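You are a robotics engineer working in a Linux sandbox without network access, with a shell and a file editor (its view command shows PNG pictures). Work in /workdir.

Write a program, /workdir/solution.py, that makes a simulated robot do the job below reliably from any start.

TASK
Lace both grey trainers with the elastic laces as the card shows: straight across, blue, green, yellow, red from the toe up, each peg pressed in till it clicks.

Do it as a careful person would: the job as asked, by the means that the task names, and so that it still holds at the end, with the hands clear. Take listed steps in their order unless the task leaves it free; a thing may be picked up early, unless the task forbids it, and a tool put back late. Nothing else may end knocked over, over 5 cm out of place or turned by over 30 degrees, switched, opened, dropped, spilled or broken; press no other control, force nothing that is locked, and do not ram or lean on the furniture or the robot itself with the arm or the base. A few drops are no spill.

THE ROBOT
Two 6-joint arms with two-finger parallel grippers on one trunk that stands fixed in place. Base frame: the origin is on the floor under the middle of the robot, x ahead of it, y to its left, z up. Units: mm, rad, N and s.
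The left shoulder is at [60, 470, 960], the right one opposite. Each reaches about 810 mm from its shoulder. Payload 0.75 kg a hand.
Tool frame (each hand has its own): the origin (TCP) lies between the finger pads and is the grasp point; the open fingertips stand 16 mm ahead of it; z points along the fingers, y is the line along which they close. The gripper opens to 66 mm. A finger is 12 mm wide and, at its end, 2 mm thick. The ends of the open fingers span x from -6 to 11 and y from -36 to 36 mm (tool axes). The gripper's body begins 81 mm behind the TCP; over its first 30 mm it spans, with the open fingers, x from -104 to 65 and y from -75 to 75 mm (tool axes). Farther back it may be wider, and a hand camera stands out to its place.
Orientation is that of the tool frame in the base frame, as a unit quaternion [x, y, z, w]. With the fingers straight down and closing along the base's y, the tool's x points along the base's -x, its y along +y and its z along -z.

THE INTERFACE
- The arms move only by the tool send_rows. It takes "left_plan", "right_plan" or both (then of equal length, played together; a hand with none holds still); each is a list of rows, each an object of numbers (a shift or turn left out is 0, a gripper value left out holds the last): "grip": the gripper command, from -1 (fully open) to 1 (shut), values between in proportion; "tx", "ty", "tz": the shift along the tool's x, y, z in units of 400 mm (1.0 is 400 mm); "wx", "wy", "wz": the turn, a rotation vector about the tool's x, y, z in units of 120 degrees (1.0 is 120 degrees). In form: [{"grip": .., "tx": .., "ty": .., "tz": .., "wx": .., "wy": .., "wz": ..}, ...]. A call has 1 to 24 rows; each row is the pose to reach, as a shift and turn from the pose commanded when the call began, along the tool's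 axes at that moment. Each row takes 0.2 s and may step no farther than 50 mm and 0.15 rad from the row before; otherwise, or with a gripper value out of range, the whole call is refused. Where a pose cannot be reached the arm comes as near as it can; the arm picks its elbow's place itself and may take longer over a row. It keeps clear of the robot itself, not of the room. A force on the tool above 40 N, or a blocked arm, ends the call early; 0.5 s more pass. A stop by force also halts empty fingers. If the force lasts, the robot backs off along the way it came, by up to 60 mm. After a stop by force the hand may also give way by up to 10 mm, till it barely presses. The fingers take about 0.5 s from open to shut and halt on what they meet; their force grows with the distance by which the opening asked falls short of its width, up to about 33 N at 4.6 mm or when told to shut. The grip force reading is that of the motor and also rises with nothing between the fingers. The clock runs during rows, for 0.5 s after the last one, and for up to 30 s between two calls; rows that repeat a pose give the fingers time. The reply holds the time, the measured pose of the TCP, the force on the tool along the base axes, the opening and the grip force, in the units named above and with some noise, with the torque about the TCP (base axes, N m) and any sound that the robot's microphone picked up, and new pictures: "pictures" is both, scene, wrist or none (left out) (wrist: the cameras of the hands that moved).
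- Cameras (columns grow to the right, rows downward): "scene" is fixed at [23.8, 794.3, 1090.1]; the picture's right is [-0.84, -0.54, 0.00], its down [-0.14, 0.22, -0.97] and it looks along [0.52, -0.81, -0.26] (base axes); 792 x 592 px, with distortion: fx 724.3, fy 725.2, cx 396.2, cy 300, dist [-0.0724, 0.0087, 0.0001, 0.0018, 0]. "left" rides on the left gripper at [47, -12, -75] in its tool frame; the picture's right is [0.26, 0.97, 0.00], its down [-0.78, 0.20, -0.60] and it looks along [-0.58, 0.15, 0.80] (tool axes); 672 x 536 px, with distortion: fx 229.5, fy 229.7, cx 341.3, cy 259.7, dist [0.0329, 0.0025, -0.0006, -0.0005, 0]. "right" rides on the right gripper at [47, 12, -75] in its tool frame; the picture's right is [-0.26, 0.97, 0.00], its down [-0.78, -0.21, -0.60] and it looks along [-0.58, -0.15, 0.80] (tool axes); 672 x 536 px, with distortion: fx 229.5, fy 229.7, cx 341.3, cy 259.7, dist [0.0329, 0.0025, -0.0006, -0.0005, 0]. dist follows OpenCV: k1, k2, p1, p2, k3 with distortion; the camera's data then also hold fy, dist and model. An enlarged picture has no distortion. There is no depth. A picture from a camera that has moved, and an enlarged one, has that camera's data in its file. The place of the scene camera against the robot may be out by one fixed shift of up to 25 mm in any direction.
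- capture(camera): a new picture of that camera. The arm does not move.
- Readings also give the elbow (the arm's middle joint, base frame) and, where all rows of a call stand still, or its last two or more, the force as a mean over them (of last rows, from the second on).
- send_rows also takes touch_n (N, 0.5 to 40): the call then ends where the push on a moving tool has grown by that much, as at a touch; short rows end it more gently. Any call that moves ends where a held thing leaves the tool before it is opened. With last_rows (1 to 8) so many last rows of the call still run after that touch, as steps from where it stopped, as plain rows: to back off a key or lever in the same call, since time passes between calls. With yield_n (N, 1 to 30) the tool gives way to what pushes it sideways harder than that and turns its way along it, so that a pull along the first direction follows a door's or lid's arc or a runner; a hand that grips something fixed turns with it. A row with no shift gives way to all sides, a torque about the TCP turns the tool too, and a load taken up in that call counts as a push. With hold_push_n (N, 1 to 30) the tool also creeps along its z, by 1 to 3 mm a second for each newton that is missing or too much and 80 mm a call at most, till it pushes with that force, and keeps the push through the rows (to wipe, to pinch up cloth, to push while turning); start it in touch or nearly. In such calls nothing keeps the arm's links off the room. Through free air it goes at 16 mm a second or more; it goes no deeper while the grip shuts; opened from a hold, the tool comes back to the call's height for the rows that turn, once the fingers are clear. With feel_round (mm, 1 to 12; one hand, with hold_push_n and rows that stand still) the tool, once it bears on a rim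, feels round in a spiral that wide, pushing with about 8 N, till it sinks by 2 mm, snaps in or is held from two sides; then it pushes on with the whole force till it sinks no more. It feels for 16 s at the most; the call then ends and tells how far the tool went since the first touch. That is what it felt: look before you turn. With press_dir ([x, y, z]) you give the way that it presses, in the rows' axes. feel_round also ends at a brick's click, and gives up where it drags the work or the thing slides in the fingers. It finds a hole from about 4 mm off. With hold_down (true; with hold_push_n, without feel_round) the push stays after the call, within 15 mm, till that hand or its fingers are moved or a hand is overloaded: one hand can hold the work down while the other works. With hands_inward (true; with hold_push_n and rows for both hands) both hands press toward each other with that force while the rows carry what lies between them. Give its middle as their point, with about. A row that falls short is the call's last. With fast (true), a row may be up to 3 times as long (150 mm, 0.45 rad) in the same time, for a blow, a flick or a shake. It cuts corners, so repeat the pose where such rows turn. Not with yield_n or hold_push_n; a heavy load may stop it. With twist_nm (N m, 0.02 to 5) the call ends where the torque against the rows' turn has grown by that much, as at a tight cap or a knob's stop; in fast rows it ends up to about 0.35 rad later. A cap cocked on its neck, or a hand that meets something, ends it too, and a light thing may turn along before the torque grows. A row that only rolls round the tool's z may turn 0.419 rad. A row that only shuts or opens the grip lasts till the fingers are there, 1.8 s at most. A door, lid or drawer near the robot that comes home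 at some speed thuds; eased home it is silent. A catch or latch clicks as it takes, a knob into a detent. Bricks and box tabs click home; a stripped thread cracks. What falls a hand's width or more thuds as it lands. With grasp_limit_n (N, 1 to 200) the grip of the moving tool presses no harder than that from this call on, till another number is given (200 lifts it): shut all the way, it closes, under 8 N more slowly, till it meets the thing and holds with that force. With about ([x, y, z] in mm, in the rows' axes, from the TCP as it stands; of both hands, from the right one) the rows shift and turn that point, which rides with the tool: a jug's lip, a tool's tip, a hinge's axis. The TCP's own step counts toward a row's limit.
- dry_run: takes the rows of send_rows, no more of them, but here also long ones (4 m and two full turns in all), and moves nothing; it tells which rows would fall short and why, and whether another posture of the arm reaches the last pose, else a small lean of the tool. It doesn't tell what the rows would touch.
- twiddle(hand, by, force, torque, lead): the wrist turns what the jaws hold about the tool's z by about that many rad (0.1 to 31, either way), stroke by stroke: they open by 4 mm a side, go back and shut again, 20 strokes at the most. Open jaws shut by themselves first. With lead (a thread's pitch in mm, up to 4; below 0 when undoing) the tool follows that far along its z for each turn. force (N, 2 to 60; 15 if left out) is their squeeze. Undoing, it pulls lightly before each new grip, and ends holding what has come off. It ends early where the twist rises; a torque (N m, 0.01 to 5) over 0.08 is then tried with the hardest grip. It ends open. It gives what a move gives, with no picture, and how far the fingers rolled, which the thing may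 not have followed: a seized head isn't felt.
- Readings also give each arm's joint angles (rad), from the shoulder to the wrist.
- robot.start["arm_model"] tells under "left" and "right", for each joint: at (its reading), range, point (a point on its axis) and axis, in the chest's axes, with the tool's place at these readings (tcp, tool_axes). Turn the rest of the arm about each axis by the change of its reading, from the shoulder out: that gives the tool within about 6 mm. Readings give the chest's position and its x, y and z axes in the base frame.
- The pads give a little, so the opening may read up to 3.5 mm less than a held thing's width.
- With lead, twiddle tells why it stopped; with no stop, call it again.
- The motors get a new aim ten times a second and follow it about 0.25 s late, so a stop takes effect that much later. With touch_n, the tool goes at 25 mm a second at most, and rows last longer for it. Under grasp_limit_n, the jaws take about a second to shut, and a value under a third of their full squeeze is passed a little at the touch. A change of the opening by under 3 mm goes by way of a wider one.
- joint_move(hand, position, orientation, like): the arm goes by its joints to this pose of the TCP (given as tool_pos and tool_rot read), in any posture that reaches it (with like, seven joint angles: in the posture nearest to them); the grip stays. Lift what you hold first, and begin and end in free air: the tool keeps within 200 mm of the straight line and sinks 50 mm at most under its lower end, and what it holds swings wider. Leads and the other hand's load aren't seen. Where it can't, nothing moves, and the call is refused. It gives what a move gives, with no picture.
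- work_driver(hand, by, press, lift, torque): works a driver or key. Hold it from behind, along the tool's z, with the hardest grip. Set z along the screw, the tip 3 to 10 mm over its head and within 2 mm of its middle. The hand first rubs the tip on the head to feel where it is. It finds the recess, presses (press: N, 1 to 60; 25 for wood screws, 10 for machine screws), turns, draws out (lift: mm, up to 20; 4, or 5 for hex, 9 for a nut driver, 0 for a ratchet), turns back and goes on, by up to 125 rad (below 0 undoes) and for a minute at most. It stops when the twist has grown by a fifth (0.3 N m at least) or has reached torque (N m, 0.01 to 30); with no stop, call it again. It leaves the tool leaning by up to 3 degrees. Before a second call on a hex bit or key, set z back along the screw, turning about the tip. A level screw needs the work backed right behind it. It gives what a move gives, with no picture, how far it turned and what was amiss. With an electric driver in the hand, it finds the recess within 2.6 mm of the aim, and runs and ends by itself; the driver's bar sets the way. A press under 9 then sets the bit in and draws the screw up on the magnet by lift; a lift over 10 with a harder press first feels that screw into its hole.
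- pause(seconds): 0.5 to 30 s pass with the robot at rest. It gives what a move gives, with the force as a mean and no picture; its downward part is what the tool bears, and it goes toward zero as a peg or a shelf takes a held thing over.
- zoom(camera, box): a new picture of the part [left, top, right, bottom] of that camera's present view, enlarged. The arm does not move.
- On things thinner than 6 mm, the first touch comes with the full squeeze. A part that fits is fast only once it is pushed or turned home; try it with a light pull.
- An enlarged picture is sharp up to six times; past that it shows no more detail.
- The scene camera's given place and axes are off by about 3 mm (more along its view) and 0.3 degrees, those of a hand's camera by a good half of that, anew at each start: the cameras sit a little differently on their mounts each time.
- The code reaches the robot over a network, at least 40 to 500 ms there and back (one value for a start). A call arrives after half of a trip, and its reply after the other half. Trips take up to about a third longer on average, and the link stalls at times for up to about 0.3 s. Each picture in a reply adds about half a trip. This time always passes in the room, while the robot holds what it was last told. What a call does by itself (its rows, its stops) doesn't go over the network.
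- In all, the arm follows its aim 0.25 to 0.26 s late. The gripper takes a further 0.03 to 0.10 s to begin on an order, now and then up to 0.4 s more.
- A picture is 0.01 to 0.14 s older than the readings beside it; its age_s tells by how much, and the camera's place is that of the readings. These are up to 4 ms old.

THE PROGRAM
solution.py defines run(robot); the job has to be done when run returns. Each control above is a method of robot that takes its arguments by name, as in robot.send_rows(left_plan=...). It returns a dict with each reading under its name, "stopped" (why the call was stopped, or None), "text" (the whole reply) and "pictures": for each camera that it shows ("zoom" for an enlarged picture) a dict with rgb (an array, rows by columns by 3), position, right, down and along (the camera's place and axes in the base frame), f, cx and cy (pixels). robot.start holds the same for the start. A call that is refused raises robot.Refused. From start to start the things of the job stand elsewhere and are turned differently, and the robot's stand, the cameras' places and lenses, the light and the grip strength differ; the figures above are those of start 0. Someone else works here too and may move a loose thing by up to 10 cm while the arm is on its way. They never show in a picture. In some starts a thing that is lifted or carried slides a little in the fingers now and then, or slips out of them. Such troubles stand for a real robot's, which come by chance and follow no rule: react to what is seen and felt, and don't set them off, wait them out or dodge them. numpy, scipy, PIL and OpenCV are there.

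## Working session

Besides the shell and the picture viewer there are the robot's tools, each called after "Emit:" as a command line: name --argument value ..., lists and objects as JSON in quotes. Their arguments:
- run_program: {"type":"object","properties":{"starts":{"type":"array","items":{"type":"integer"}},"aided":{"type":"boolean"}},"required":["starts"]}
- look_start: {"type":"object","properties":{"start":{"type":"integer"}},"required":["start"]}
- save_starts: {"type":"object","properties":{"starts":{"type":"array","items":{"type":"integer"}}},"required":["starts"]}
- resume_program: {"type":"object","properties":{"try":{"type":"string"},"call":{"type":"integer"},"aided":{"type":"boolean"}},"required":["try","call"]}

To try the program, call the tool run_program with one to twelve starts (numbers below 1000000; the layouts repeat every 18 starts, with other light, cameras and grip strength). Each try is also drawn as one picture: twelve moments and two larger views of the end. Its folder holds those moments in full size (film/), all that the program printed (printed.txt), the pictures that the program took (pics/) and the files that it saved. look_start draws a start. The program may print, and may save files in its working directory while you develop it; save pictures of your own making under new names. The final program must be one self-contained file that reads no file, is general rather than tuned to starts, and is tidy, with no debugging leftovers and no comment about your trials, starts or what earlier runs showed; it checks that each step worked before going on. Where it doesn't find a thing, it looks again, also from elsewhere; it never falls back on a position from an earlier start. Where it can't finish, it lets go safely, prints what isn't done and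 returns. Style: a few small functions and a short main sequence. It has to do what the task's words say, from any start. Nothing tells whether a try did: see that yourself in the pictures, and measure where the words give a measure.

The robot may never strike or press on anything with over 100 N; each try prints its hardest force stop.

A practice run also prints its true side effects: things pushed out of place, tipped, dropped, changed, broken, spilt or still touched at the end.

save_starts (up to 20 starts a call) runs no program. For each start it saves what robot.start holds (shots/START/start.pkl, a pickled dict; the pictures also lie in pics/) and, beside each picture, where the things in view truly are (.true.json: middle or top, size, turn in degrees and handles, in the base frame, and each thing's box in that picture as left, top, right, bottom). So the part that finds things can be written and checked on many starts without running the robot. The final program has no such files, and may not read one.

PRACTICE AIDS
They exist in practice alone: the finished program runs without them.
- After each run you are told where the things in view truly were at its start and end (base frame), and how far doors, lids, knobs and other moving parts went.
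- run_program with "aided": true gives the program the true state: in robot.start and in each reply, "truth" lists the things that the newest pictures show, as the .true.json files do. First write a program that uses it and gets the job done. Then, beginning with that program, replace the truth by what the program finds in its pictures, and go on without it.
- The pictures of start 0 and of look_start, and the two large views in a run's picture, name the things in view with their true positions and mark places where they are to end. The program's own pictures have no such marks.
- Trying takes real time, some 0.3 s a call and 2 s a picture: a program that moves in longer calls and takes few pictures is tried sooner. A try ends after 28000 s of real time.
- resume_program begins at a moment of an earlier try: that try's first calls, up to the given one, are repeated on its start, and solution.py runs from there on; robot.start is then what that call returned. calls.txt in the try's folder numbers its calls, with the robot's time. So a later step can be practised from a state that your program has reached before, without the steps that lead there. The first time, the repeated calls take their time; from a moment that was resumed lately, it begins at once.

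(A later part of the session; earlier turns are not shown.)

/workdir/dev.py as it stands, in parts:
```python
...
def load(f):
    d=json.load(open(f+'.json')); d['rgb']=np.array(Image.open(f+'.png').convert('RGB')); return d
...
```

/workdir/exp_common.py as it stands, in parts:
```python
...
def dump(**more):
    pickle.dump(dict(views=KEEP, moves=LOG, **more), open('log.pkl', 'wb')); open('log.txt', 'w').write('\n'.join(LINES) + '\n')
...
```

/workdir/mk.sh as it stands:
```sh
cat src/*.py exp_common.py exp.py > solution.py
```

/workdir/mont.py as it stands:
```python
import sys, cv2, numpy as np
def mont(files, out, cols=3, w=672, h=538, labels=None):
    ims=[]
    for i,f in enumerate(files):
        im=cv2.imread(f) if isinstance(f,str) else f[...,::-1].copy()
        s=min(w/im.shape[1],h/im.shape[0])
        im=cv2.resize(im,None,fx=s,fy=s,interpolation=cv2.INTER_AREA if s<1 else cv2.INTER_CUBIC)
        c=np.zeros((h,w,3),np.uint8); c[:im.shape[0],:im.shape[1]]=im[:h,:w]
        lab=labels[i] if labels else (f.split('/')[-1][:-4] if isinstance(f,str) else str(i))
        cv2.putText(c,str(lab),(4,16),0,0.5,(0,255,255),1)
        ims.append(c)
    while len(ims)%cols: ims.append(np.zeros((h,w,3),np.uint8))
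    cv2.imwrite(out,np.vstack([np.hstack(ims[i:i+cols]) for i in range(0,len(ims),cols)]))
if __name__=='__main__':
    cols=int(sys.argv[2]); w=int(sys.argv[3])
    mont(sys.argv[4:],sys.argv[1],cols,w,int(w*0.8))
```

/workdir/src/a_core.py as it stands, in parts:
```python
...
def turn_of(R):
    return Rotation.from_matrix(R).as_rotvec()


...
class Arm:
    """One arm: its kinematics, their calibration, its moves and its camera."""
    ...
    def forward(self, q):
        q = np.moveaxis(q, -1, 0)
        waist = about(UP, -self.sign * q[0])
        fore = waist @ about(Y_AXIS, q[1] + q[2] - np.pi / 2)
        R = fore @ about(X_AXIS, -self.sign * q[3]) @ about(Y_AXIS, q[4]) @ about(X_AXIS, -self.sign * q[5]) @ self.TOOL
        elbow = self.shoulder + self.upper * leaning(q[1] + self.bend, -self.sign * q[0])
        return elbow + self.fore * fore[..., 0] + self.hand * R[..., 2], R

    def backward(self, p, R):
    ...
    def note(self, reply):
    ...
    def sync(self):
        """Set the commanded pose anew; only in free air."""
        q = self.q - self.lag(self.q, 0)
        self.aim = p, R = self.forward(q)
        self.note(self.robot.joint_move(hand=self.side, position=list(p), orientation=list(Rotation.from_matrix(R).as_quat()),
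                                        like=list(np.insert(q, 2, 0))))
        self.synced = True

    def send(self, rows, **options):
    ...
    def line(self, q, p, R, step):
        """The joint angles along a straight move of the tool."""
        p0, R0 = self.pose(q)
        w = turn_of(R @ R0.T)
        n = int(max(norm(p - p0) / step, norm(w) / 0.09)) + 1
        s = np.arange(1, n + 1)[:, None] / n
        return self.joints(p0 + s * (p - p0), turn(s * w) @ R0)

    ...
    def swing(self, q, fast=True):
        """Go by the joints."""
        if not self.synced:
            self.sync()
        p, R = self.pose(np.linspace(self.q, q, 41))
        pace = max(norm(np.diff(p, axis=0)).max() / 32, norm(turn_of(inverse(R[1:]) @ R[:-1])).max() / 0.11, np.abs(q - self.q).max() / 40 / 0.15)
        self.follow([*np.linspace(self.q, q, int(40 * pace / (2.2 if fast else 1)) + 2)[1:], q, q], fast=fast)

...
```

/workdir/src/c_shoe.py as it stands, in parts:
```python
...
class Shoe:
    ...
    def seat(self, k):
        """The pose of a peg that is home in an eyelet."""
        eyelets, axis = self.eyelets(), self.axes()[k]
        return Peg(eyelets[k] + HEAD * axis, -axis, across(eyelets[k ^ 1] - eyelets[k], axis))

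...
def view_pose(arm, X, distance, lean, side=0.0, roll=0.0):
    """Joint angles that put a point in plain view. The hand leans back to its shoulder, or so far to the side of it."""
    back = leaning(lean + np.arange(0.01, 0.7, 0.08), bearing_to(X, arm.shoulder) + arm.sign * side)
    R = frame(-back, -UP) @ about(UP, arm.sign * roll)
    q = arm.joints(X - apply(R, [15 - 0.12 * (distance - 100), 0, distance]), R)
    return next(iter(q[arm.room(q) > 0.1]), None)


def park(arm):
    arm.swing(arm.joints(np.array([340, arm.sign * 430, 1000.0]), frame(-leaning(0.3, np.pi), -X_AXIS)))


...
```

```bash
cd /workdir && for n in 0 3 4 7; do echo == $n; cut -c1-210 runs/017_start$n/log.txt | head -70; done
```

```text
== 0
14 #1   shoe [0 1 2 3 4 5 6 7] [56.1 61.2] -3.0 60.7
18 #2   shoe [0 1 2 3 4 5 6 7] [59.3 33.4] 2.0 49.875
48 #12 calibrated left 9 0.19 [522.  137.2 818.6]
54 #13 board 0.4 None
54 #13 survey 0 {'blue': array([-75., 228.]), 'green': array([-28., 120.]), 'yellow': array([-136.,  186.]), 'red': array([-34., 286.])}
59 #15  see blue ['(-84 202 -72|0.9 -0.3 0.0|0.3 0.9 -0.1)', '(-66 255 -72|0.9 -0.3 0.0|-0.3 -0.9 -0.2)'] 248
59 #15   plan True 11.1 56.4 roll -120 slant 95 flip 1 lean 34
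59 #15   plan True 6.1 7.2 roll 80 slant 75 flip 0 lean 17
59 #15   plan False 0.7 3.5 roll -70 slant 95 flip 1 lean 16
59 #15   plan False 5.1 6.9 roll 70 slant 95 flip 1 lean 8
59 #15  take 1 True roll 80 slant 75 flip 0 lean 17
63 #16   track [0.4 0.  0.2] 20
66 #16   at [-4.5  0.5 -4.9]
68 #16   width 10.6
83 #17   held [ 7.4  0.1 15.9] [67. 75. 16.] 3 10.5
83 #17   shoe [0 1] [1.  0.1] -0.6 0.75
106 #17 STOP ['stopped in row 10 (left hand): it sank and bears again, or is held from two sides; the commanded pose is now the measured one'] [ 0.9  1.   1.  -1.   1.2 -1.5]
106 #17  press 1 [2.6] spin/tilt [10.  0.] from [-0.2 -0.3 -9.9] to [ 1.4 -5.5 -0.8] None stopped in row 10 (left  10.6
109 #18   held [ 7.9  0.1 15.4] [65. 67.  2.] 4 10.6
109 #18   shoe [] [0. 0.] 0.0 0.0
134 #18  press 1 [3.4] spin/tilt [10.  0.] from [ -0.8  -0.6 -16.9] to [-1.7 -6.3 -1. ] None None 10.6
137 #19   held [ 8.   0.1 15.5] [59. 65.  2.] 3 10.6
137 #19   shoe [] [0. 0.] 0.0 0.0
158 #19  press 1 [2.5] spin/tilt [10.  0.] from [ -1.1 -11.5   1. ] to [ -1.4 -20.7   4.2] None None 10.6
162 #20   held [ 7.8  0.1 15.2] [52. 59.  2.] 4 10.6
162 #20  lay [0.3] (17 210 -71|0.0 -1.0 -0.0|-1.0 -0.0 0.0)
169 #20 STOP ['stopped in row 15 (left hand): the held thing left the tool; the commanded pose is now the measured one'] [ 0.2  0.6  1.2  0.3  1.5 -1.7]
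169 #20  FAILED the arm was stopped: stopped in row 15 (left hand): the held thing left the tool; the commanded pose is now the measured one
180 #22   shoe [] [0. 0.] 0.0 0.0
180 #22   shoe [] [0. 0.] 0.0 0.0
180 #22 gs = find_pegs(views, colour, X, 64, (TABLE, TABLE + (115 if on_shoe else 42)))
  File "solution.py", line 416, in find_pegs
    fill.append(sample(cv2.GaussianBlur(closed, (0, 0), 3.5 * k), view.pixels(points)) * view.shows(points, 4 * k))
                ~~~~~~^^^^^^^^^^^^^^^^^^^^^^^^^^^^^^^^^^^^^^^^^^^^^^^^^^^^^^^^^^^^^^^^
  File "solution.py", line 273, in sample
    out = cv2.remap(img, flat, None, cv2.INTER_LINEAR, borderMode=cv2.BORDER_REPLICATE)
cv2.error: OpenCV(4.12.0) /io/opencv/modules/imgproc/src/imgwarp.cpp:1703: error: (-215:Assertion failed) !_map1.empty() in function 'remap'


== 3
13 #1   shoe [0 1 2 3 4 5 7] [-46.   64.7] -3.4 160.875
13 #1   shoe [0 1 2 3 4 5 6] [ -55.9 -110.3] -3.5 187.65
42 #11 calibrated left 9 0.15 [421.3 139.1 818.6]
48 #12 board 0.4 None
51 #13 board 0.4 None
56 #14 board 0.4 None
60 #15 board 0.4 None
60 #15 survey 3 {'blue': array([151., 196.]), 'green': array([ 15., 199.]), 'red': array([-97., 369.]), 'yellow': array([-150.,  166.])}
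67 #17  see blue ['(128 216 -72|0.8 0.6 0.0|0.6 -0.7 -0.2)', '(170 181 -73|0.5 0.9 -0.0|-0.9 0.5 -0.1)'] 0
67 #17   plan True 0.9 0.9 roll 80 slant 45 flip 0 lean 47
67 #17   plan True 11.7 1011.7 roll -110 slant 65 flip 1 lean 36
67 #17  take 1 True roll 80 slant 45 flip 0 lean 47
75 #18   track [-0.2  0.5  0.1] 11
81 #18   at [ 0.5 -2.8 -0.9]
82 #18   width 10.4
99 #19   held [ 2.1 -0.  14. ] [40. 45.  3.] 1 10.6
99 #19   shoe [] [0. 0.] 0.0 0.0
105 #19 STOP ['stopped in row 10 (left hand): it sank and bears again, or is held from two sides; the commanded pose is now the measured one'] [ 0.9  0.8  1.2 -0.5  1.2 -1.7]
105 #19  press 1 [0.] spin/tilt [0. 0.] from [  0.3  -0.1 -10.5] to [ 0.3  0.4 -2.8] snap stopped in row 10 (left  10.6
116 #21   shoe [2 3 5] [1.  0.4] -0.7 1.125
116 #21   shoe [3 5] [0.1 0.1] -0.0 0.075
116 #21  see blue ['(41 30 0|-0.8 0.2 -0.6|-0.2 -1.0 -0.1)', '(39 -25 -2|-0.4 -0.0 -0.9|-0.3 1.0 0.1)'] 0
116 #21   plan True 0.0 0.0 roll -40 slant 45 flip 0 lean 35
116 #21  take 0 True roll -40 slant 45 flip 0 lean 35
122 #22   track [-0.1 -0.1  0.3] 8
128 #22   at [-0.2 -2.9  1.2]
130 #22   width 10.6
134 #23   held [ 3.7  0.  12.3] [35. 45.  8.] 3 10.6
134 #23   shoe [3] [-0.1  0.3] 0.0 0.25
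158 #23  press 0 [0.] spin/tilt [0. 0.] from [-0.6  0.2 -9.7] to [-0.1 -9.8  3.6] None None 10.6
161 #24   held [3.  0.  9.5] [53. 35. 16.] 6 10.6
161 #24   shoe [] [0. 0.] 0.0 0.0
186 #24  press 0 [1.6] spin/tilt [10.  0.] from [ -6.9 -16.8   1.5] to [ -6.  -14.4   2. ] None None 10.6
189 #25   held [ 3.8 -0.   6.5] [65. 53. 11.] 6 10.6
189 #25   shoe [] [0. 0.] 0.0 0.0
213 #25  press 0 [4.6] spin/tilt [0. 0.] from [ -8.9 -14.2   0.9] to [ -8.6 -11.    1.2] None None 10.6
216 #26   held [ 3.3 -0.1  7.5] [80. 65. 15.] 5 10.6
216 #26  lay [2.] (39 23 6|-0.7 0.0 -0.7|-0.0 -1.0 -0.0)
229 #26 STOP ['stopped in row 3 (left hand): the force on the tool passed its limit at 45 N (the readings are from after the stop); the commanded pose is now the mea'] [0.3 0.7 2.1 2.1 1.  0.9]
229 #26  FAILED the arm was stopped: stopped in row 3 (left hand): the force on the tool passed its limit at 45 N (the readings are from after the stop); the commanded pose is now the measured one
242 #28   shoe [2 4] [7.1 0.6] 4.5 8.25
242 #28   shoe [2 4 5] [-0.2 -0.6] 5.0 4.6
242 #28  see blue ['(49 20 -11|-0.5 0.8 -0.3|-0.8 -0.6 -0.1)', '(16 -22 -1|-0.3 -0.1 -0.9|0.3 1.0 -0.1)'] 0
242 #28   plan True 4.0 1004.0 roll -70 slant 65 flip 1 lean 15
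242 #28   plan True 0.0 0.0 roll 50 slant 5 flip 0 lean 15
242 #28  take 1 True roll 50 slant 5 flip 0 lean 15
248 #29   track [-0.3  0.   0.3] 9
253 #29   at [ 1.6 -1.1  1.4]
254 #29   width 10.8
266 #30   held [0.7 0.  9.9] [-3.  5.  5.] 18 10.8
266 #30   shoe [] [0. 0.] 0.0 0.0
290 #30  press 1 [0.5] spin/tilt [10.  0.] from [  0.1   1.7 -10. ] to [ 0.2  0.6 -4.9] None None 10.7
292 #31   held [ 1. -0.  9.] [-5. -3.  1.] 16 10.7
292 #31   shoe [] [0. 0.] 0.0 0.0
308 #31 STOP ['stopped in row 10 (left hand): it sank and bears again, or is held from two sides; the commanded pose is now the measured one'] [ 0.6  1.1  0.7  0.3  1.6 -2. ]
308 #31  press 1 [2.1] spin/tilt [10.  0.] from [-1.1  3.5 -5.4] to [-7.9  6.2  4.6] None stopped in row 10 (left  10.8
310 #32   held [ 1.7 -0.1  8. ] [ 2. -5.  6.] 18 10.8
310 #32   shoe [] [0. 0.] 0.0 0.0
335 #32  press 1 [2.4] spin/tilt [0. 0.] from [ -1.9  -0.8 -17.4] to [-0.9  1.3 -5.6] None None 10.7
337 #33   held [ 2.2 -0.1  7.2] [4. 2. 2.] 19 10.8
337 #33  lay [89.] (-38 154 -70|0.9 0.4 -0.0|0.4 -0.9 -0.0)
352 #33 STOP [] [ 1.1  0.9  2.  -1.5  1.5 -2.9]
352 #33  FAILED the arm was stopped: None
370 #35   shoe [] [0. 0.] 0.0 0.0
370 #35   shoe [] [0. 0.] 0.0 0.0
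370 #35 gs = find_pegs(views, colour, X, 64, (TABLE, TABLE + (115 if on_shoe else 42)))
  File "solution.py", line 416, in find_pegs
    fill.append(sample(cv2.GaussianBlur(closed, (0, 0), 3.5 * k), view.pixels(points)) * view.shows(points, 4 * k))
                ~~~~~~^^^^^^^^^^^^^^^^^^^^^^^^^^^^^^^^^^^^^^^^^^^^^^^^^^^^^^^^^^^^^^^^
  File "solution.py", line 273, in sample
== 4
14 #1   shoe [0 1 2 3 4 5 6 7] [-33.4  27.4] -2.3 83.2
19 #2   shoe [0 1 2 3 4 5 6 7] [-40.5 -13.1] -1.6 99.8
50 #12 calibrated left 9 0.14 [435.  111.9 818.6]
56 #13 board 0.4 None
60 #14 board 0.4 None
64 #15 board 0.4 None
68 #16 board 0.4 None
68 #16 survey 3 {'yellow': array([-88., 199.]), 'red': array([ 24., 214.]), 'green': array([ 40., 322.]), 'blue': array([-136.,  109.])}
74 #18  see blue ['(-137 134 -72|-1.0 0.1 -0.0|-0.1 -1.0 0.0)', '(-146 79 -72|-1.0 0.2 -0.0|0.2 1.0 -0.0)'] 29
74 #18   plan True 0.9 1000.9 roll -80 slant 85 flip 1 lean 12
74 #18   plan True 3.8 8.8 roll 100 slant 85 flip 0 lean 11
74 #18   plan False 0.9 3.4 roll -80 slant 85 flip 1 lean 12
74 #18   plan False 1.2 2.7 roll 90 slant 95 flip 0 lean 6
74 #18  take 1 False roll 90 slant 95 flip 0 lean 6
84 #19   track [-0.4 -0.2  0. ] 20
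89 #19   at [ 0.8 -0.1 -0.5]
90 #19   width 10.7
91 #20   held [ 2.4 -0.  12.3] [112.  95.   9.] 2 10.7
91 #20  lay [4.5] (-44 164 -70|0.5 0.9 0.0|0.9 -0.5 -0.0)
124 #22  see blue ['(-31 154 -60|0.6 0.8 0.0|0.8 -0.6 0.1)', '(15 124 -60|0.5 0.9 0.0|-0.9 0.5 0.1)'] 0
124 #22   plan True 0.3 0.3 roll 60 slant 45 flip 0 lean 56
124 #22   plan True 6.0 8.6 roll -140 slant 65 flip 0 lean 51
124 #22  take 1 True roll 60 slant 45 flip 0 lean 56
135 #23   track [ 0.2  0.1 -0. ] 12
139 #23   at [ 2.  -8.6 -3.6]
140 #23   width 0.4
140 #23  FAILED the grip missed the peg
154 #25  see blue ['(-15 150 -60|0.6 0.8 -0.0|0.8 -0.6 -0.1)', '(28 115 -60|0.6 0.8 0.0|-0.8 0.6 -0.0)'] 0
154 #25   plan True 0.0 0.1 roll 50 slant 45 flip 0 lean 53
154 #25   plan True 6.0 9.7 roll -130 slant 65 flip 0 lean 47
154 #25  take 1 True roll 50 slant 45 flip 0 lean 53
165 #26   track [-0.   0.4  0. ] 11
171 #26   at [ 0.3 -8.  -2. ]
172 #26   width 0.0
172 #26  FAILED the grip missed the peg
186 #28  see blue ['(31 165 -60|1.0 -0.0 0.2|-0.0 -1.0 -0.1)', '(33 110 -60|1.0 0.1 0.2|-0.1 1.0 -0.1)'] 0
186 #28   plan True 0.0 0.3 roll 50 slant 55 flip 0 lean 54
186 #28   plan True 6.0 9.7 roll -130 slant 65 flip 0 lean 55
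186 #28  take 1 True roll 50 slant 55 flip 0 lean 54
193 #29   track [0.4 0.1 0.5] 18
197 #29   at [-5.1 -0.5 -0.5]
198 #29   width 10.7
219 #30   held [ 7.3  0.  15.9] [42. 55.  9.] 5 11.0
219 #30   shoe [0 1] [1.5 0.3] -0.9 1.4
240 #30 STOP ['stopped in row 10 (left hand): it sank and bears again, or is held from two sides; the commanded pose is now the measured one'] [ 1.   1.   0.8 -0.5  1.4 -1.5]
240 #30  press 1 [0.] spin/tilt [0. 0.] from [ -1.4  -1.3 -13.6] to [-9.1 -3.2  3.3] None stopped in row 10 (left  11.0
243 #31   held [ 8.6  0.  15.6] [67. 42. 14.] 6 11.0
243 #31   shoe [] [0. 0.] 0.0 0.0
270 #31  press 1 [4.] spin/tilt [0. 0.] from [ -3.1  -0.7 -17.2] to [-2.9 -1.4  3. ] None None 11.0
272 #32   held [ 8.7  0.  16.2] [70. 67.  3.] 8 11.0
272 #32   shoe [] [0. 0.] 0.0 0.0
298 #32  press 1 [4.4] spin/tilt [0. 0.] from [-14.5  -9.9   3.3] to [-13.7 -17.1   5.7] None None 10.9
302 #33   held [ 8.7  0.  16.2] [73. 70.  2.] 6 10.9
302 #33  lay [0.] (11 151 -70|0.1 -1.0 -0.0|-1.0 -0.1 0.0)
330 #35  see blue ['(9 149 -60|0.1 -1.0 0.2|-1.0 -0.1 -0.0)', '(-46 144 -60|0.1 -1.0 0.2|1.0 0.1 -0.0)'] 0
330 #35   plan True 0.0 0.3 roll 50 slant 55 flip 0 lean 57
330 #35   plan True 6.0 9.0 roll -120 slant 55 flip 0 lean 54
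330 #35  take 1 True roll 50 slant 55 flip 0 lean 57
337 #36   track [-0.1 -0.   0.1] 19
344 #36   at [-3.5  0.6 -8.4]
345 #36   width 0.1
345 #36  FAILED the grip missed the peg
356 #38  see blue ['(9 146 -59|0.0 -1.0 -0.1|-1.0 -0.1 0.1)', '(-46 143 -60|0.0 -1.0 0.2|1.0 0.1 0.1)'] 0
356 #38   plan True 0.3 2.5 roll 60 slant 55 flip 1 lean 46
356 #38   plan True 6.0 8.1 roll -130 slant 55 flip 0 lean 55
356 #38  take 1 True roll 60 slant 55 flip 1 lean 46
364 #39   track [-0.1  0.5 -0. ] 30
369 #39   at [ 5.1  0.2 -4.2]
370 #39   width 10.1
386 #40   held [ 0.9 -0.  13.6] [-56. -55.   1.] 2 10.1
== 7
13 #1   shoe [0 1 2 3 4 5 6 7] [-44.7  -5.8] -0.8 102.425
22 #3   shoe [0 1 2 3 4 5 6 7] [26.4 -6.5] -1.1 29.0
41 #7   shoe [0 1 2 3 4 5 6 7] [ 4.3 64.7] -1.9 81.725
41 #7   shoe [0 1 2 3 4 5 6 7] [-17.4 -92.8] -1.2 111.425
69 #17 calibrated left 9 0.11 [439.5 218.2 818.6]
75 #18 board 0.4 None
78 #19 board 0.4 None
81 #20 board 0.4 None
85 #21 board 0.4 None
85 #21 survey 3 {'green': array([-19., 187.]), 'yellow': array([-157.,  220.]), 'red': array([-125.,  338.]), 'blue': array([-155.,  137.])}
89 #23  see blue ['(-130 141 -71|-0.3 1.0 -0.0|-1.0 -0.3 -0.1)', '(-183 125 -71|-0.3 0.9 -0.0|0.9 0.3 0.0)'] 0
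89 #23   plan True 8.0 33.2 roll -40 slant 65 flip 0 lean 48
89 #23   plan True 1.3 4.3 roll 90 slant 75 flip 1 lean 12
89 #23  take 1 True roll 90 slant 75 flip 1 lean 12
94 #24   track [-0.1  0.1 -0.1] 11
98 #24   at [-3.1  4.1 -6.4]
99 #24 STOP ['stopped in row 1 (left hand): the force on the tool passed its limit at 40 N (the readings are from after the stop); the commanded pose is now the mea'] [ 0.7  0.3  2.4 -0.3  0.6 -0.4]
99 #24   width 0.1
99 #24  FAILED the grip missed the peg
109 #26  see blue ['(-128 142 -71|-0.3 1.0 -0.1|-1.0 -0.3 0.1)', '(-180 125 -71|-0.4 0.9 -0.1|0.9 0.4 0.0)'] 0
109 #26   plan True 9.7 14.8 roll -120 slant 65 flip 0 lean 33
109 #26   plan True 1.4 4.6 roll 90 slant 65 flip 0 lean 20
109 #26  take 1 True roll 90 slant 65 flip 0 lean 20
117 #27   track [-0.2 -0.2 -0.2] 12
123 #27   at [ 1.3 -0.8 -0.4]
124 #27   width 10.6
143 #28   held [ 0.3  0.  13.8] [65. 65.  2.] 21 10.6
143 #28   shoe [] [0. 0.] 0.0 0.0
160 #28 STOP ['stopped in row 10 (left hand): it sank and bears again, or is held from two sides; the commanded pose is now the measured one'] [ 0.9  0.6  1.7 -1.2  0.9 -1.1]
160 #28  press 1 [0.7] spin/tilt [10.  0.] from [ 0.4 -0.6 -9. ] to [-5.2  3.4 -1.5] None stopped in row 10 (left  10.7
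162 #29   held [ 0.5  0.  13.3] [83. 65.  8.] 11 10.7
162 #29   shoe [] [0. 0.] 0.0 0.0
162 #30   held [ 1.   0.  13.4] [98. 83.  7.] 11 10.7
162 #30  lay [0.8] (-20 119 -71|0.0 -1.0 -0.0|-1.0 -0.0 0.0)
187 #32  see blue ['(-24 117 -60|0.1 -1.0 0.0|-1.0 -0.1 -0.2)', '(-77 108 -67|-0.1 -0.6 -0.8|1.0 0.2 -0.2)'] 0
187 #32   plan True 0.0 0.0 roll 50 slant 45 flip 0 lean 53
187 #32   plan True 0.0 0.0 roll -0 slant 5 flip 1 lean 37
187 #32  take 1 True roll 50 slant 45 flip 0 lean 53
191 #33   track [-0.3 -0.3  0.5] 10
196 #33   at [-4.7  0.7 -4.5]
197 #33   width 10.6
212 #34   held [ 7.6  0.  15.3] [27. 45. 19.] 38 10.4
212 #34   shoe [] [0. 0.] 0.0 0.0
222 #34 STOP ['stopped in row 10 (left hand): it sank and bears again, or is held from two sides; the commanded pose is now the measured one'] [ 0.7  0.6  1.4 -0.3  1.  -2. ]
222 #34  press 1 [0.] spin/tilt [0. 0.] from [ 0.1  0.1 -9.9] to [ 0.4  9.  -1.4] None stopped in row 10 (left  10.8
225 #35   held [ 6.9 -0.  12.6] [47. 27.  8.] 12 10.8
225 #35   shoe [] [0. 0.] 0.0 0.0
250 #35  press 1 [2.] spin/tilt [10.  0.] from [ -2.4  -0.1 -19.2] to [-7.  -9.6  0.2] None None 10.8
253 #36   held [ 6.6  0.  11.9] [62. 47.  9.] 32 10.8
253 #36   shoe [] [0. 0.] 0.0 0.0
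277 #36  press 1 [6.5] spin/tilt [10. 11.] from [-8.3 -7.5 -0.8] to [-8.2 -9.  -0.5] None None 10.8
281 #37   held [ 6.  -0.  13.1] [83. 62. 12.] 6 10.8
281 #37  lay [0.3] (-20 119 -71|0.0 -1.0 -0.0|-1.0 -0.0 0.0)
306 #39  see blue ['(-22 117 -60|0.2 -1.0 0.0|-1.0 -0.2 -0.3)'] 0
312 #41  see blue ['(-75 106 -72|0.2 -1.0 -0.0|0.9 0.2 0.3)', '(-22 117 -61|0.2 -1.0 -0.1|-1.0 -0.2 -0.2)'] 0
312 #41   plan True 8.6 10.8 roll -120 slant 55 flip 0 lean 36
312 #41   plan True 1.7 1.9 roll 90 slant 55 flip 0 lean 34
312 #41  take 1 True roll 90 slant 55 flip 0 lean 34
317 #42   track [ 0.2 -0.4  0.4] 11
321 #42   at [-0.6  3.4 -1.8]
322 #42   width 0.0
322 #42  FAILED the grip missed the peg
331 #44  see blue ['(-20 104 -72|-0.1 -1.0 0.1|-1.0 0.1 -0.1)', '(-74 107 -68|-0.4 -0.5 -0.8|0.9 -0.0 -0.5)'] 0
331 #44   plan True 0.9 0.9 roll 80 slant 45 flip 0 lean 52
331 #44   plan True 0.0 0.0 roll -20 slant 5 flip 1 lean 36
331 #44  take 1 True roll -20 slant 5 flip 1 lean 36
336 #45   track [-0.9 -0.3  0.2] 28
342 #45   at [ -1.8   0.  -13.3]
343 #45 STOP ['stopped in row 1 (left hand): the force on the tool passed its limit at 40 N (the readings are from after the stop); the commanded pose is now the mea'] [0.1 0.6 1.9 0.6 1.1 0.1]
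343 #45   width 5.7
```

```bash
cd /workdir
cat > exp.py <<'E'
def run(robot):
    R = []; rng = np.random.default_rng(1)
    arms = [Arm(robot, s) for s in ('left', 'right')]
    for A in arms: park(A)
    for A in arms:
        for k, (x, y, z, lean, side, roll) in enumerate(((480, 120, 900, .7, .3, np.pi), (330, 300, 880, .2, 0, 0), (560, 300, 890, .9, -.5, 0), (420, 150, 900, .5, -1, 1.5))):
            X = np.array([x, A.sign * y, z])
            q = view_pose(A, X, 16, lean, side, roll)
            if q is None: continue
            A.swing(q); c = A.backward(*A.aim); c0 = c.copy()
            for i in range(30):
                if i % 5 != 4: c = c0 + rng.uniform(-1, 1, 6) * [.012, .035, .025, .015, .015, .012]
                (p0, R0), (p, Rr) = A.aim, A.forward(c); A.aim = p, Rr
                A.send([np.r_[(p - p0) @ R0 / 400, turn_of(R0.T @ Rr) / np.radians(120)]])
                q1 = A.q; A.note(robot.pause(seconds=1)); R.append((A.sign, k, c, q1, A.q, A.reply[A.side + '_contact_force']))
        park(A)
    pickle.dump(R, open('r.pkl', 'wb'))
E
sh mk.sh
```

```text
(no output)
```

Emit:
run_program --starts '[0,1,2]'

```text
start 0: the program ran to its end; ended at 667 s after 496 calls; force stops 0; side effects: none; picture: runs/019_start0/film.png
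truly, at the start (base frame, mm): blue elastic lace middle [446.0, 368.0, 744.0]; blue lace peg middle [440.0, 340.0, 746.0], turned 69.0 degrees; blue lace peg middle [458.0, 393.0, 746.0], turned -107.0 degrees; blue elastic lace middle [472.0, -139.0, 747.0]; blue lace peg middle [496.0, -154.0, 746.0], turned 150.0 degrees; blue lace peg middle [445.0, -137.0, 746.0], turned -9.0 degrees; green elastic lace middle [496.0, 265.0, 756.0]; green lace peg middle [512.0, 291.0, 758.0], turned -127.0 degrees; green lace peg middle [473.0, 245.0, 758.0], turned 46.0 degrees; green elastic lace middle [407.0, -194.0, 744.0]; green lace peg middle [419.0, -221.0, 746.0], turned 113.0 degrees; green lace peg middle [411.0, -164.0, 746.0], turned -96.0 degrees; yellow elastic lace middle [385.0, 328.0, 748.0]; yellow lace peg middle [378.0, 360.0, 746.0], turned -65.0 degrees; yellow lace peg middle [396.0, 298.0, 746.0], turned 99.0 degrees; yellow elastic lace middle [554.0, -94.0, 746.0]
truly, at the end (base frame, mm): blue elastic lace middle [446.0, 368.0, 744.0]; blue lace peg middle [440.0, 340.0, 746.0], turned 69.0 degrees; blue lace peg middle [458.0, 393.0, 746.0], turned -107.0 degrees; blue elastic lace middle [472.0, -139.0, 747.0]; blue lace peg middle [496.0, -154.0, 746.0], turned 150.0 degrees; blue lace peg middle [445.0, -137.0, 746.0], turned -9.0 degrees; green elastic lace middle [496.0, 265.0, 756.0]; green lace peg middle [512.0, 291.0, 758.0], turned -127.0 degrees; green lace peg middle [473.0, 245.0, 758.0], turned 46.0 degrees; green elastic lace middle [407.0, -194.0, 744.0]; green lace peg middle [419.0, -221.0, 746.0], turned 113.0 degrees; green lace peg middle [411.0, -164.0, 746.0], turned -96.0 degrees; yellow elastic lace middle [385.0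, 328.0, 748.0]; yellow lace peg middle [378.0, 360.0, 746.0], turned -65.0 degrees; yellow lace peg middle [396.0, 298.0, 746.0], turned 99.0 degrees; yellow elastic lace middle [554.0, -94.0, 746.0]

start 1: the program ran to its end; ended at 659 s after 496 calls; force stops 0; side effects: none; picture: runs/019_start1/film.png
truly, at the start (base frame, mm): blue elastic lace middle [423.0, 339.0, 746.0]; blue lace peg middle [418.0, 311.0, 746.0], turned 72.0 degrees; blue lace peg middle [435.0, 364.0, 746.0], turned -108.0 degrees; blue elastic lace middle [416.0, -227.0, 757.0]; blue lace peg middle [419.0, -255.0, 758.0], turned 88.0 degrees; blue lace peg middle [423.0, -200.0, 758.0], turned -94.0 degrees; green elastic lace middle [489.0, 338.0, 746.0]; green lace peg middle [459.0, 333.0, 750.0], turned 6.0 degrees; green lace peg middle [519.0, 344.0, 750.0], turned -167.0 degrees; green elastic lace middle [606.0, -168.0, 746.0]; green lace peg middle [620.0, -196.0, 746.0], turned 126.0 degrees; green lace peg middle [587.0, -143.0, 746.0], turned -63.0 degrees; yellow elastic lace middle [380.0, 320.0, 748.0]; yellow lace peg middle [360.0, 295.0, 746.0], turned 60.0 degrees; yellow lace peg middle [394.0, 349.0, 746.0], turned -125.0 degrees; yellow elastic lace middle [456.0, -234.0, 760.0]
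truly, at the end (base frame, mm): blue elastic lace middle [423.0, 339.0, 746.0]; blue lace peg middle [418.0, 311.0, 746.0], turned 72.0 degrees; blue lace peg middle [435.0, 364.0, 746.0], turned -108.0 degrees; blue elastic lace middle [416.0, -227.0, 757.0]; blue lace peg middle [419.0, -255.0, 758.0], turned 88.0 degrees; blue lace peg middle [423.0, -200.0, 758.0], turned -94.0 degrees; green elastic lace middle [489.0, 338.0, 746.0]; green lace peg middle [459.0, 333.0, 750.0], turned 6.0 degrees; green lace peg middle [519.0, 344.0, 750.0], turned -167.0 degrees; green elastic lace middle [606.0, -168.0, 746.0]; green lace peg middle [620.0, -196.0, 746.0], turned 126.0 degrees; green lace peg middle [587.0, -143.0, 746.0], turned -63.0 degrees; yellow elastic lace middle [380.0, 320.0, 748.0]; yellow lace peg middle [360.0, 295.0, 746.0], turned 60.0 degrees; yellow lace peg middle [394.0, 349.0, 746.0], turned -125.0 degrees; yellow elastic lace middle [456.0, -234.0, 760.0]

start 2: the program ran to its end; ended at 621 s after 496 calls; force stops 0; side effects: none; picture: runs/019_start2/film.png
truly, at the start (base frame, mm): blue elastic lace middle [427.0, 341.0, 746.0]; blue lace peg middle [444.0, 318.0, 746.0], turned 136.0 degrees; blue lace peg middle [404.0, 358.0, 746.0], turned -47.0 degrees; blue elastic lace middle [543.0, -176.0, 745.0]; blue lace peg middle [534.0, -202.0, 746.0], turned 75.0 degrees; blue lace peg middle [542.0, -148.0, 746.0], turned -94.0 degrees; green elastic lace middle [488.0, 426.0, 744.0]; green lace peg middle [459.0, 417.0, 746.0], turned 25.0 degrees; green lace peg middle [515.0, 441.0, 746.0], turned -160.0 degrees; green elastic lace middle [592.0, -217.0, 744.0]; green lace peg middle [604.0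, -245.0, 746.0], turned 113.0 degrees; green lace peg middle [595.0, -187.0, 746.0], turned -94.0 degrees; yellow elastic lace middle [327.0, 225.0, 743.0]; yellow lace peg middle [343.0, 198.0, 746.0], turned 121.0 degrees; yellow lace peg middle [323.0, 256.0, 746.0], turned -83.0 degrees; yellow elastic lace middle [480.0, -158.0, 746.0]
truly, at the end (base frame, mm): blue elastic lace middle [427.0, 341.0, 746.0]; blue lace peg middle [444.0, 318.0, 746.0], turned 136.0 degrees; blue lace peg middle [404.0, 358.0, 746.0], turned -47.0 degrees; blue elastic lace middle [543.0, -176.0, 745.0]; blue lace peg middle [534.0, -202.0, 746.0], turned 75.0 degrees; blue lace peg middle [542.0, -148.0, 746.0], turned -94.0 degrees; green elastic lace middle [488.0, 426.0, 744.0]; green lace peg middle [459.0, 417.0, 746.0], turned 25.0 degrees; green lace peg middle [515.0, 441.0, 746.0], turned -160.0 degrees; green elastic lace middle [592.0, -217.0, 744.0]; green lace peg middle [604.0, -245.0, 746.0], turned 113.0 degrees; green lace peg middle [595.0, -187.0, 746.0], turned -94.0 degrees; yellow elastic lace middle [327.0, 225.0, 743.0]; yellow lace peg middle [343.0, 198.0, 746.0], turned 121.0 degrees; yellow lace peg middle [323.0, 256.0, 746.0], turned -83.0 degrees; yellow elastic lace middle [480.0, -158.0, 746.0]
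```

```bash
cd /workdir && cat > plot.py <<'E'
import numpy as np, cv2
COL=[(0,0,220),(0,160,0),(220,0,0),(0,160,200),(200,0,200),(150,150,0),(0,0,0),(120,120,255)]
def panel(series,title='',w=330,h=230,line=False):
    im=np.full((h,w,3),255,np.uint8); X=np.concatenate([s[0] for s in series]); Y=np.concatenate([s[1] for s in series])
    x0,x1,y0,y1=X.min(),X.max()+1e-9,Y.min(),Y.max()+1e-9
    f=lambda x,y:(int(30+(w-40)*(x-x0)/(x1-x0)),int(h-18-(h-36)*(y-y0)/(y1-y0)))
    if y0<0<y1: cv2.line(im,f(x0,0),f(x1,0),(200,200,200))
    if x0<0<x1: cv2.line(im,f(0,y0),f(0,y1),(200,200,200))
    for i,(x,y) in enumerate(series):
        P=[f(a,b) for a,b in zip(x,y)]
        for p in P: cv2.circle(im,p,2,COL[i%8],-1)
        if line: cv2.polylines(im,[np.array(P)],False,COL[i%8])
    for t,p in ((title,(60,12)),('%.3g'%y1,(0,22)),('%.3g'%y0,(0,h-20)),('%.3g'%x0,(25,h-3)),('%.3g'%x1,(w-45,h-3))): cv2.putText(im,t,p,0,.38,(0,0,0))
    return im
def sheet(ims,cols,path='v/a.png'):
    ims=ims+[np.full_like(ims[0],255)]*(-len(ims)%cols)
    cv2.imwrite(path,np.vstack([np.hstack(ims[i:i+cols]) for i in range(0,len(ims),cols)]))
E
cat > t23.py <<'E'
from dev import *
from plot import *
ims=[]
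for n in (0,1):
  R=pickle.load(open(f'runs/019_start{n}/r.pkl','rb'))
  for j in range(6):
    S=[]
    for k in range(4):
        r=[x for x in R if x[0]==1 and x[1]==k]
        if not r: continue
        c,q1,q2=(np.array([x[i] for x in r])*1000 for i in (2,3,4))
        S.append(((q1[1:,j]-q2[:-1,j]),(q1-c)[1:,j]))
        if j==0: print(n,k,'creep sd',(q2-q1).std(0),'max',np.abs(q2-q1).max(0),'hold',(q1[4::5]-q2[3::5]).std(0))
    ims.append(panel(S,f'start {n} j{j+1}: q-c vs dq'))
sheet(ims,3)
E
python t23.py
```

```text
0 0 creep sd [0.48 0.91 1.41 3.32 1.42 2.44] max [1.49 2.39 4.39 8.97 4.   7.  ] hold [0.22 0.4  0.55 0.07 0.16 0.  ]
0 1 creep sd [0.66 1.41 1.29 1.13 1.19 0.99] max [2.14 3.95 3.07 3.94 3.67 3.  ] hold [0.22 0.26 0.74 0.07 0.67 0.  ]
0 2 creep sd [0.83 0.92 1.21 4.88 1.21 3.6 ] max [ 2.73  1.98  2.67 20.9   3.98 14.  ] hold [0.28 0.56 0.66 0.06 0.68 0.  ]
0 3 creep sd [0.64 1.1  1.38 1.24 1.02 1.19] max [2.   2.94 3.7  2.91 3.01 4.  ] hold [0.18 0.39 0.78 0.22 0.2  0.  ]
1 0 creep sd [0.22 0.87 1.51 2.59 0.79 1.97] max [0.65 1.94 4.54 9.07 1.91 7.  ] hold [0.07 0.18 0.24 0.03 0.39 0.  ]
1 1 creep sd [0.86 1.31 1.7  1.27 1.49 1.45] max [2.05 3.22 3.62 4.93 5.04 7.  ] hold [0.04 0.82 0.38 0.36 0.07 0.  ]
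1 2 creep sd [0.41 0.88 2.2  4.08 0.92 3.46] max [ 1.66  2.85  8.85 14.02  3.04 14.  ] hold [0.07 0.47 0.47 0.09 0.06 0.  ]
1 3 creep sd [0.55 0.94 1.68 1.31 1.46 1.33] max [2.26 2.16 5.36 5.88 4.69 4.  ] hold [0.09 0.26 0.65 0.12 0.71 0.  ]
```

View /workdir/v/a.png

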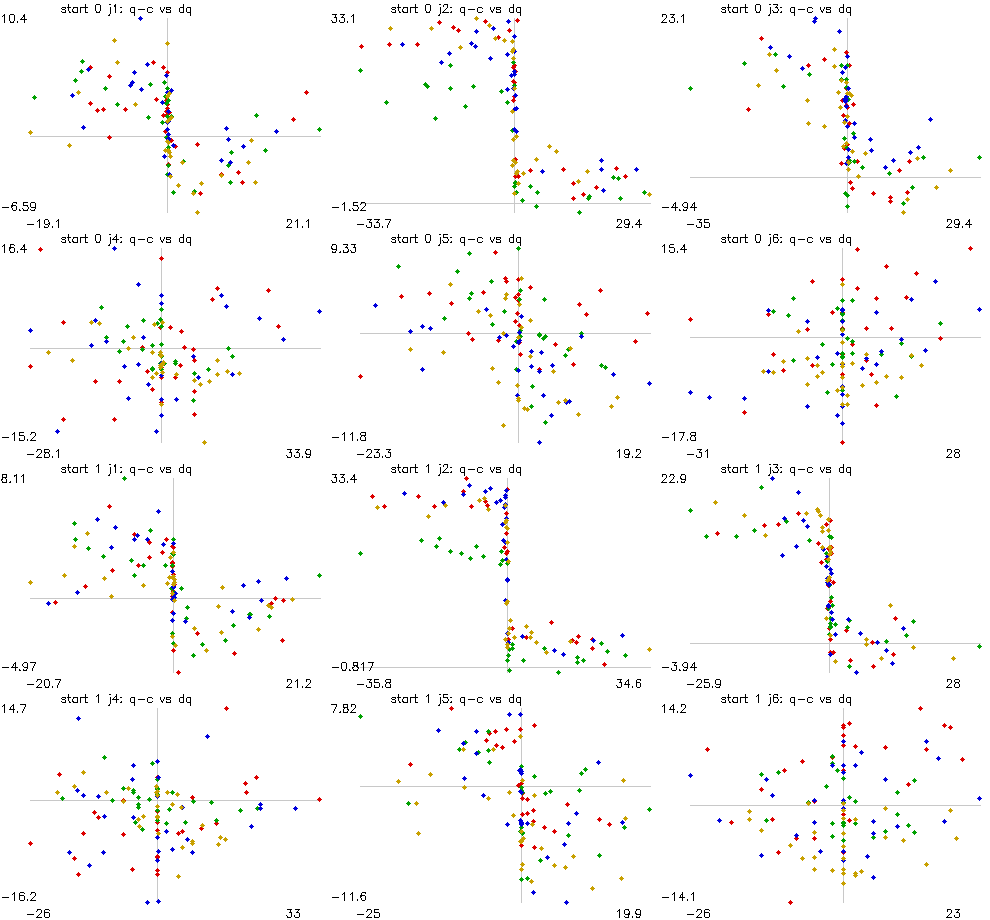

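```bash
cd /workdir && cat > t23.py <<'E'
from dev import *
from plot import *
np.set_printoptions(precision=1)
ims=[]
R=pickle.load(open(f'runs/019_start0/r.pkl','rb'))
for k in (1,):
  for j in range(6):
    r=[x for x in R if x[0]==1 and x[1]==k]
    c,q1,q2=(np.array([x[i] for x in r])*1000 for i in (2,3,4)); t=np.arange(30.)
    ims.append(panel([(t,c[:,j]-c[0,j]),(t,q1[:,j]-c[0,j]),(t,q2[:,j]-c[0,j])],f'j{j+1} red c, green q1, blue q2',line=True))
for j in range(6):
    S=[]
    for k in range(4):
        r=[x for x in R if x[0]==1 and x[1]==k]
        c,q1,q2=(np.array([x[i] for x in r])*1000 for i in (2,3,4))
        S.append(((q2[1:,j]-q2[:-1,j]),(q2-c)[1:,j]))
    ims.append(panel(S,f'j{j+1}: q2-c vs dq'))
sheet(ims,3)
E
python t23.py
```

```text
(no output)
```

View /workdir/v/a.png

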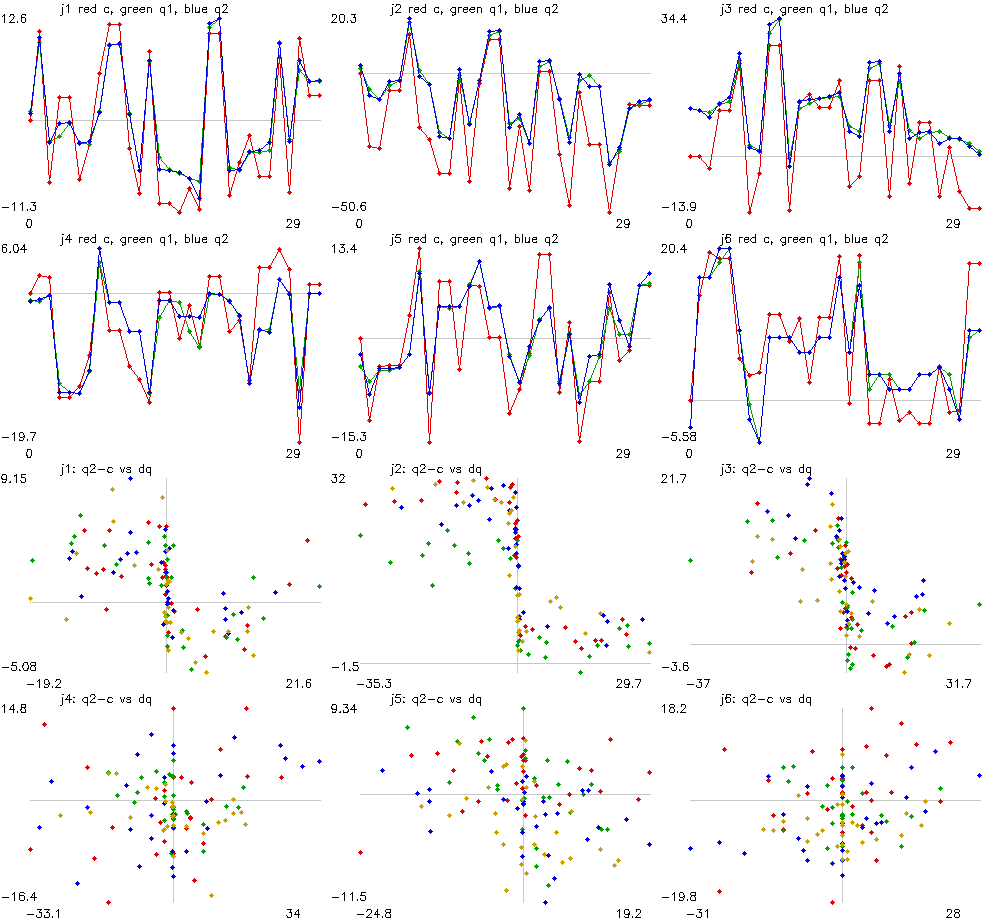

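```bash
cd /workdir && cat > exp.py <<'E'
def run(robot):
    R = []
    A = Arm(robot, 'left'); park(A)
    X = np.array([450, 300, 900.]); q = view_pose(A, X, 16, .2, 0, 0)
    for k, (mode, step, rows) in enumerate((('r', .0005, 1), ('r', .003, 1), ('r', .012, 1), ('r', .012, 6), ('h', .003, 4), ('j', .0005, 1), ('j', .003, 1))):
        A.sync(); A.swing(q - .06); A.swing(q); c = A.backward(*A.aim)
        for i in range(16):
            cs = c + step * np.linspace(0, 1, rows + 1)[1:, None] if mode != 'h' else np.array([c + step] * rows); c = cs[-1]
            (p0, R0), (p, Rr) = A.aim, A.forward(cs); A.aim = p[-1], Rr[-1]
            if mode == 'j':
                A.note(robot.joint_move(hand='left', position=list(p[-1]), orientation=list(Rotation.from_matrix(Rr[-1]).as_quat()), like=list(np.insert(c, 2, 0))))
            else:
                A.send(np.c_[(p - p0) @ R0 / 400, turn_of(R0.T @ Rr) / np.radians(120)])
            q1, t1 = A.q, A.reply['time_s']; A.note(robot.pause(seconds=.6)); R.append((k, c, q1, A.q, t1))
    pickle.dump(R, open('r.pkl', 'wb'))
E
sh mk.sh
cat > t23.py <<'E'
from dev import *
from plot import *
np.set_printoptions(precision=1)
ims=[]
R=pickle.load(open(f'runs/020_start0/r.pkl','rb'))
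for k in range(7):
    r=[x for x in R if x[0]==k]
    c,q1,q2=(np.array([x[i] for x in r])*1000 for i in (1,2,3)); t=np.arange(16.)
    ims.append(panel([(t,(q2-c)[:,j]) for j in range(6)],f'mode {k} q2-c',line=True))
    print(k,'sd',(q2-c).std(0),'mean',(q2-c).mean(0),'creep',(q2-q1).std(0),'dt',np.diff([x[4] for x in r]).mean())
sheet(ims,3)
E
```

```text
(no output)
```

Emit:
run_program --starts '[0]'

```text
start 0: the program ran to its end; ended at 302 s after 248 calls; force stops 0; side effects: none; picture: runs/020_start0/film.png
truly, at the start (base frame, mm): blue elastic lace middle [446.0, 368.0, 744.0]; blue lace peg middle [440.0, 340.0, 746.0], turned 69.0 degrees; blue lace peg middle [458.0, 393.0, 746.0], turned -107.0 degrees; blue elastic lace middle [472.0, -139.0, 747.0]; blue lace peg middle [496.0, -154.0, 746.0], turned 150.0 degrees; blue lace peg middle [445.0, -137.0, 746.0], turned -9.0 degrees; green elastic lace middle [496.0, 265.0, 756.0]; green lace peg middle [512.0, 291.0, 758.0], turned -127.0 degrees; green lace peg middle [473.0, 245.0, 758.0], turned 46.0 degrees; green elastic lace middle [407.0, -194.0, 744.0]; green lace peg middle [419.0, -221.0, 746.0], turned 113.0 degrees; green lace peg middle [411.0, -164.0, 746.0], turned -96.0 degrees; yellow elastic lace middle [385.0, 328.0, 748.0]; yellow lace peg middle [378.0, 360.0, 746.0], turned -65.0 degrees; yellow lace peg middle [396.0, 298.0, 746.0], turned 99.0 degrees; yellow elastic lace middle [554.0, -94.0, 746.0]
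truly, at the end (base frame, mm): blue elastic lace middle [446.0, 368.0, 744.0]; blue lace peg middle [440.0, 340.0, 746.0], turned 69.0 degrees; blue lace peg middle [458.0, 393.0, 746.0], turned -107.0 degrees; blue elastic lace middle [472.0, -139.0, 747.0]; blue lace peg middle [496.0, -154.0, 746.0], turned 150.0 degrees; blue lace peg middle [445.0, -137.0, 746.0], turned -9.0 degrees; green elastic lace middle [496.0, 265.0, 756.0]; green lace peg middle [512.0, 291.0, 758.0], turned -127.0 degrees; green lace peg middle [473.0, 245.0, 758.0], turned 46.0 degrees; green elastic lace middle [407.0, -194.0, 744.0]; green lace peg middle [419.0, -221.0, 746.0], turned 113.0 degrees; green lace peg middle [411.0, -164.0, 746.0], turned -96.0 degrees; yellow elastic lace middle [385.0, 328.0, 748.0]; yellow lace peg middle [378.0, 360.0, 746.0], turned -65.0 degrees; yellow lace peg middle [396.0, 298.0, 746.0], turned 99.0 degrees; yellow elastic lace middle [554.0, -94.0, 746.0]
```

```bash
cd /workdir && python t23.py
```

```text
0 sd [2.2 0.9 2.  2.9 3.2 2.7] mean [-0.8  5.1  9.2  0.5 -3.6 -0.4] creep [0.2 0.3 0.4 0.4 0.5 0.5] dt 2.1733333333333333
1 sd [2.1 1.7 2.5 1.6 2.3 2. ] mean [-2.   5.9  0.2 -2.1  1.9  1.5] creep [0.4 0.3 0.4 0.8 0.7 0.5] dt 2.193333333333333
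2 sd [1.4 2.1 3.1 2.1 3.5 3.3] mean [-1.3  3.9  0.5 -3.2 -1.2 -1.4] creep [1.  0.9 1.  1.7 1.  1.3] dt 2.173333333333334
3 sd [1.2 1.7 2.3 1.6 3.  2.5] mean [-3.   5.1  1.5 -1.9 -1.6 -3.7] creep [0.7 0.7 0.8 0.5 1.3 1.4] dt 3.1866666666666665
4 sd [1.5 2.1 2.1 1.6 2.3 3. ] mean [-2.6  5.6  2.1 -1.1  0.5 -3.1] creep [0.1 0.3 0.5 1.  0.7 0.5] dt 2.7666666666666666
5 sd [0.8 1.4 1.6 1.2 3.9 1.3] mean [-3.6  5.6  5.7 -0.  -1.3 -2.6] creep [0.2 0.6 0.7 0.1 0.2 0. ] dt 2.1666666666666665
6 sd [1.4 1.4 1.3 2.  2.1 2.1] mean [-2.4  5.1  1.9 -1.2 -1.7  0.2] creep [0.4 0.4 0.6 1.1 1.1 0.9] dt 2.1666666666666665
```

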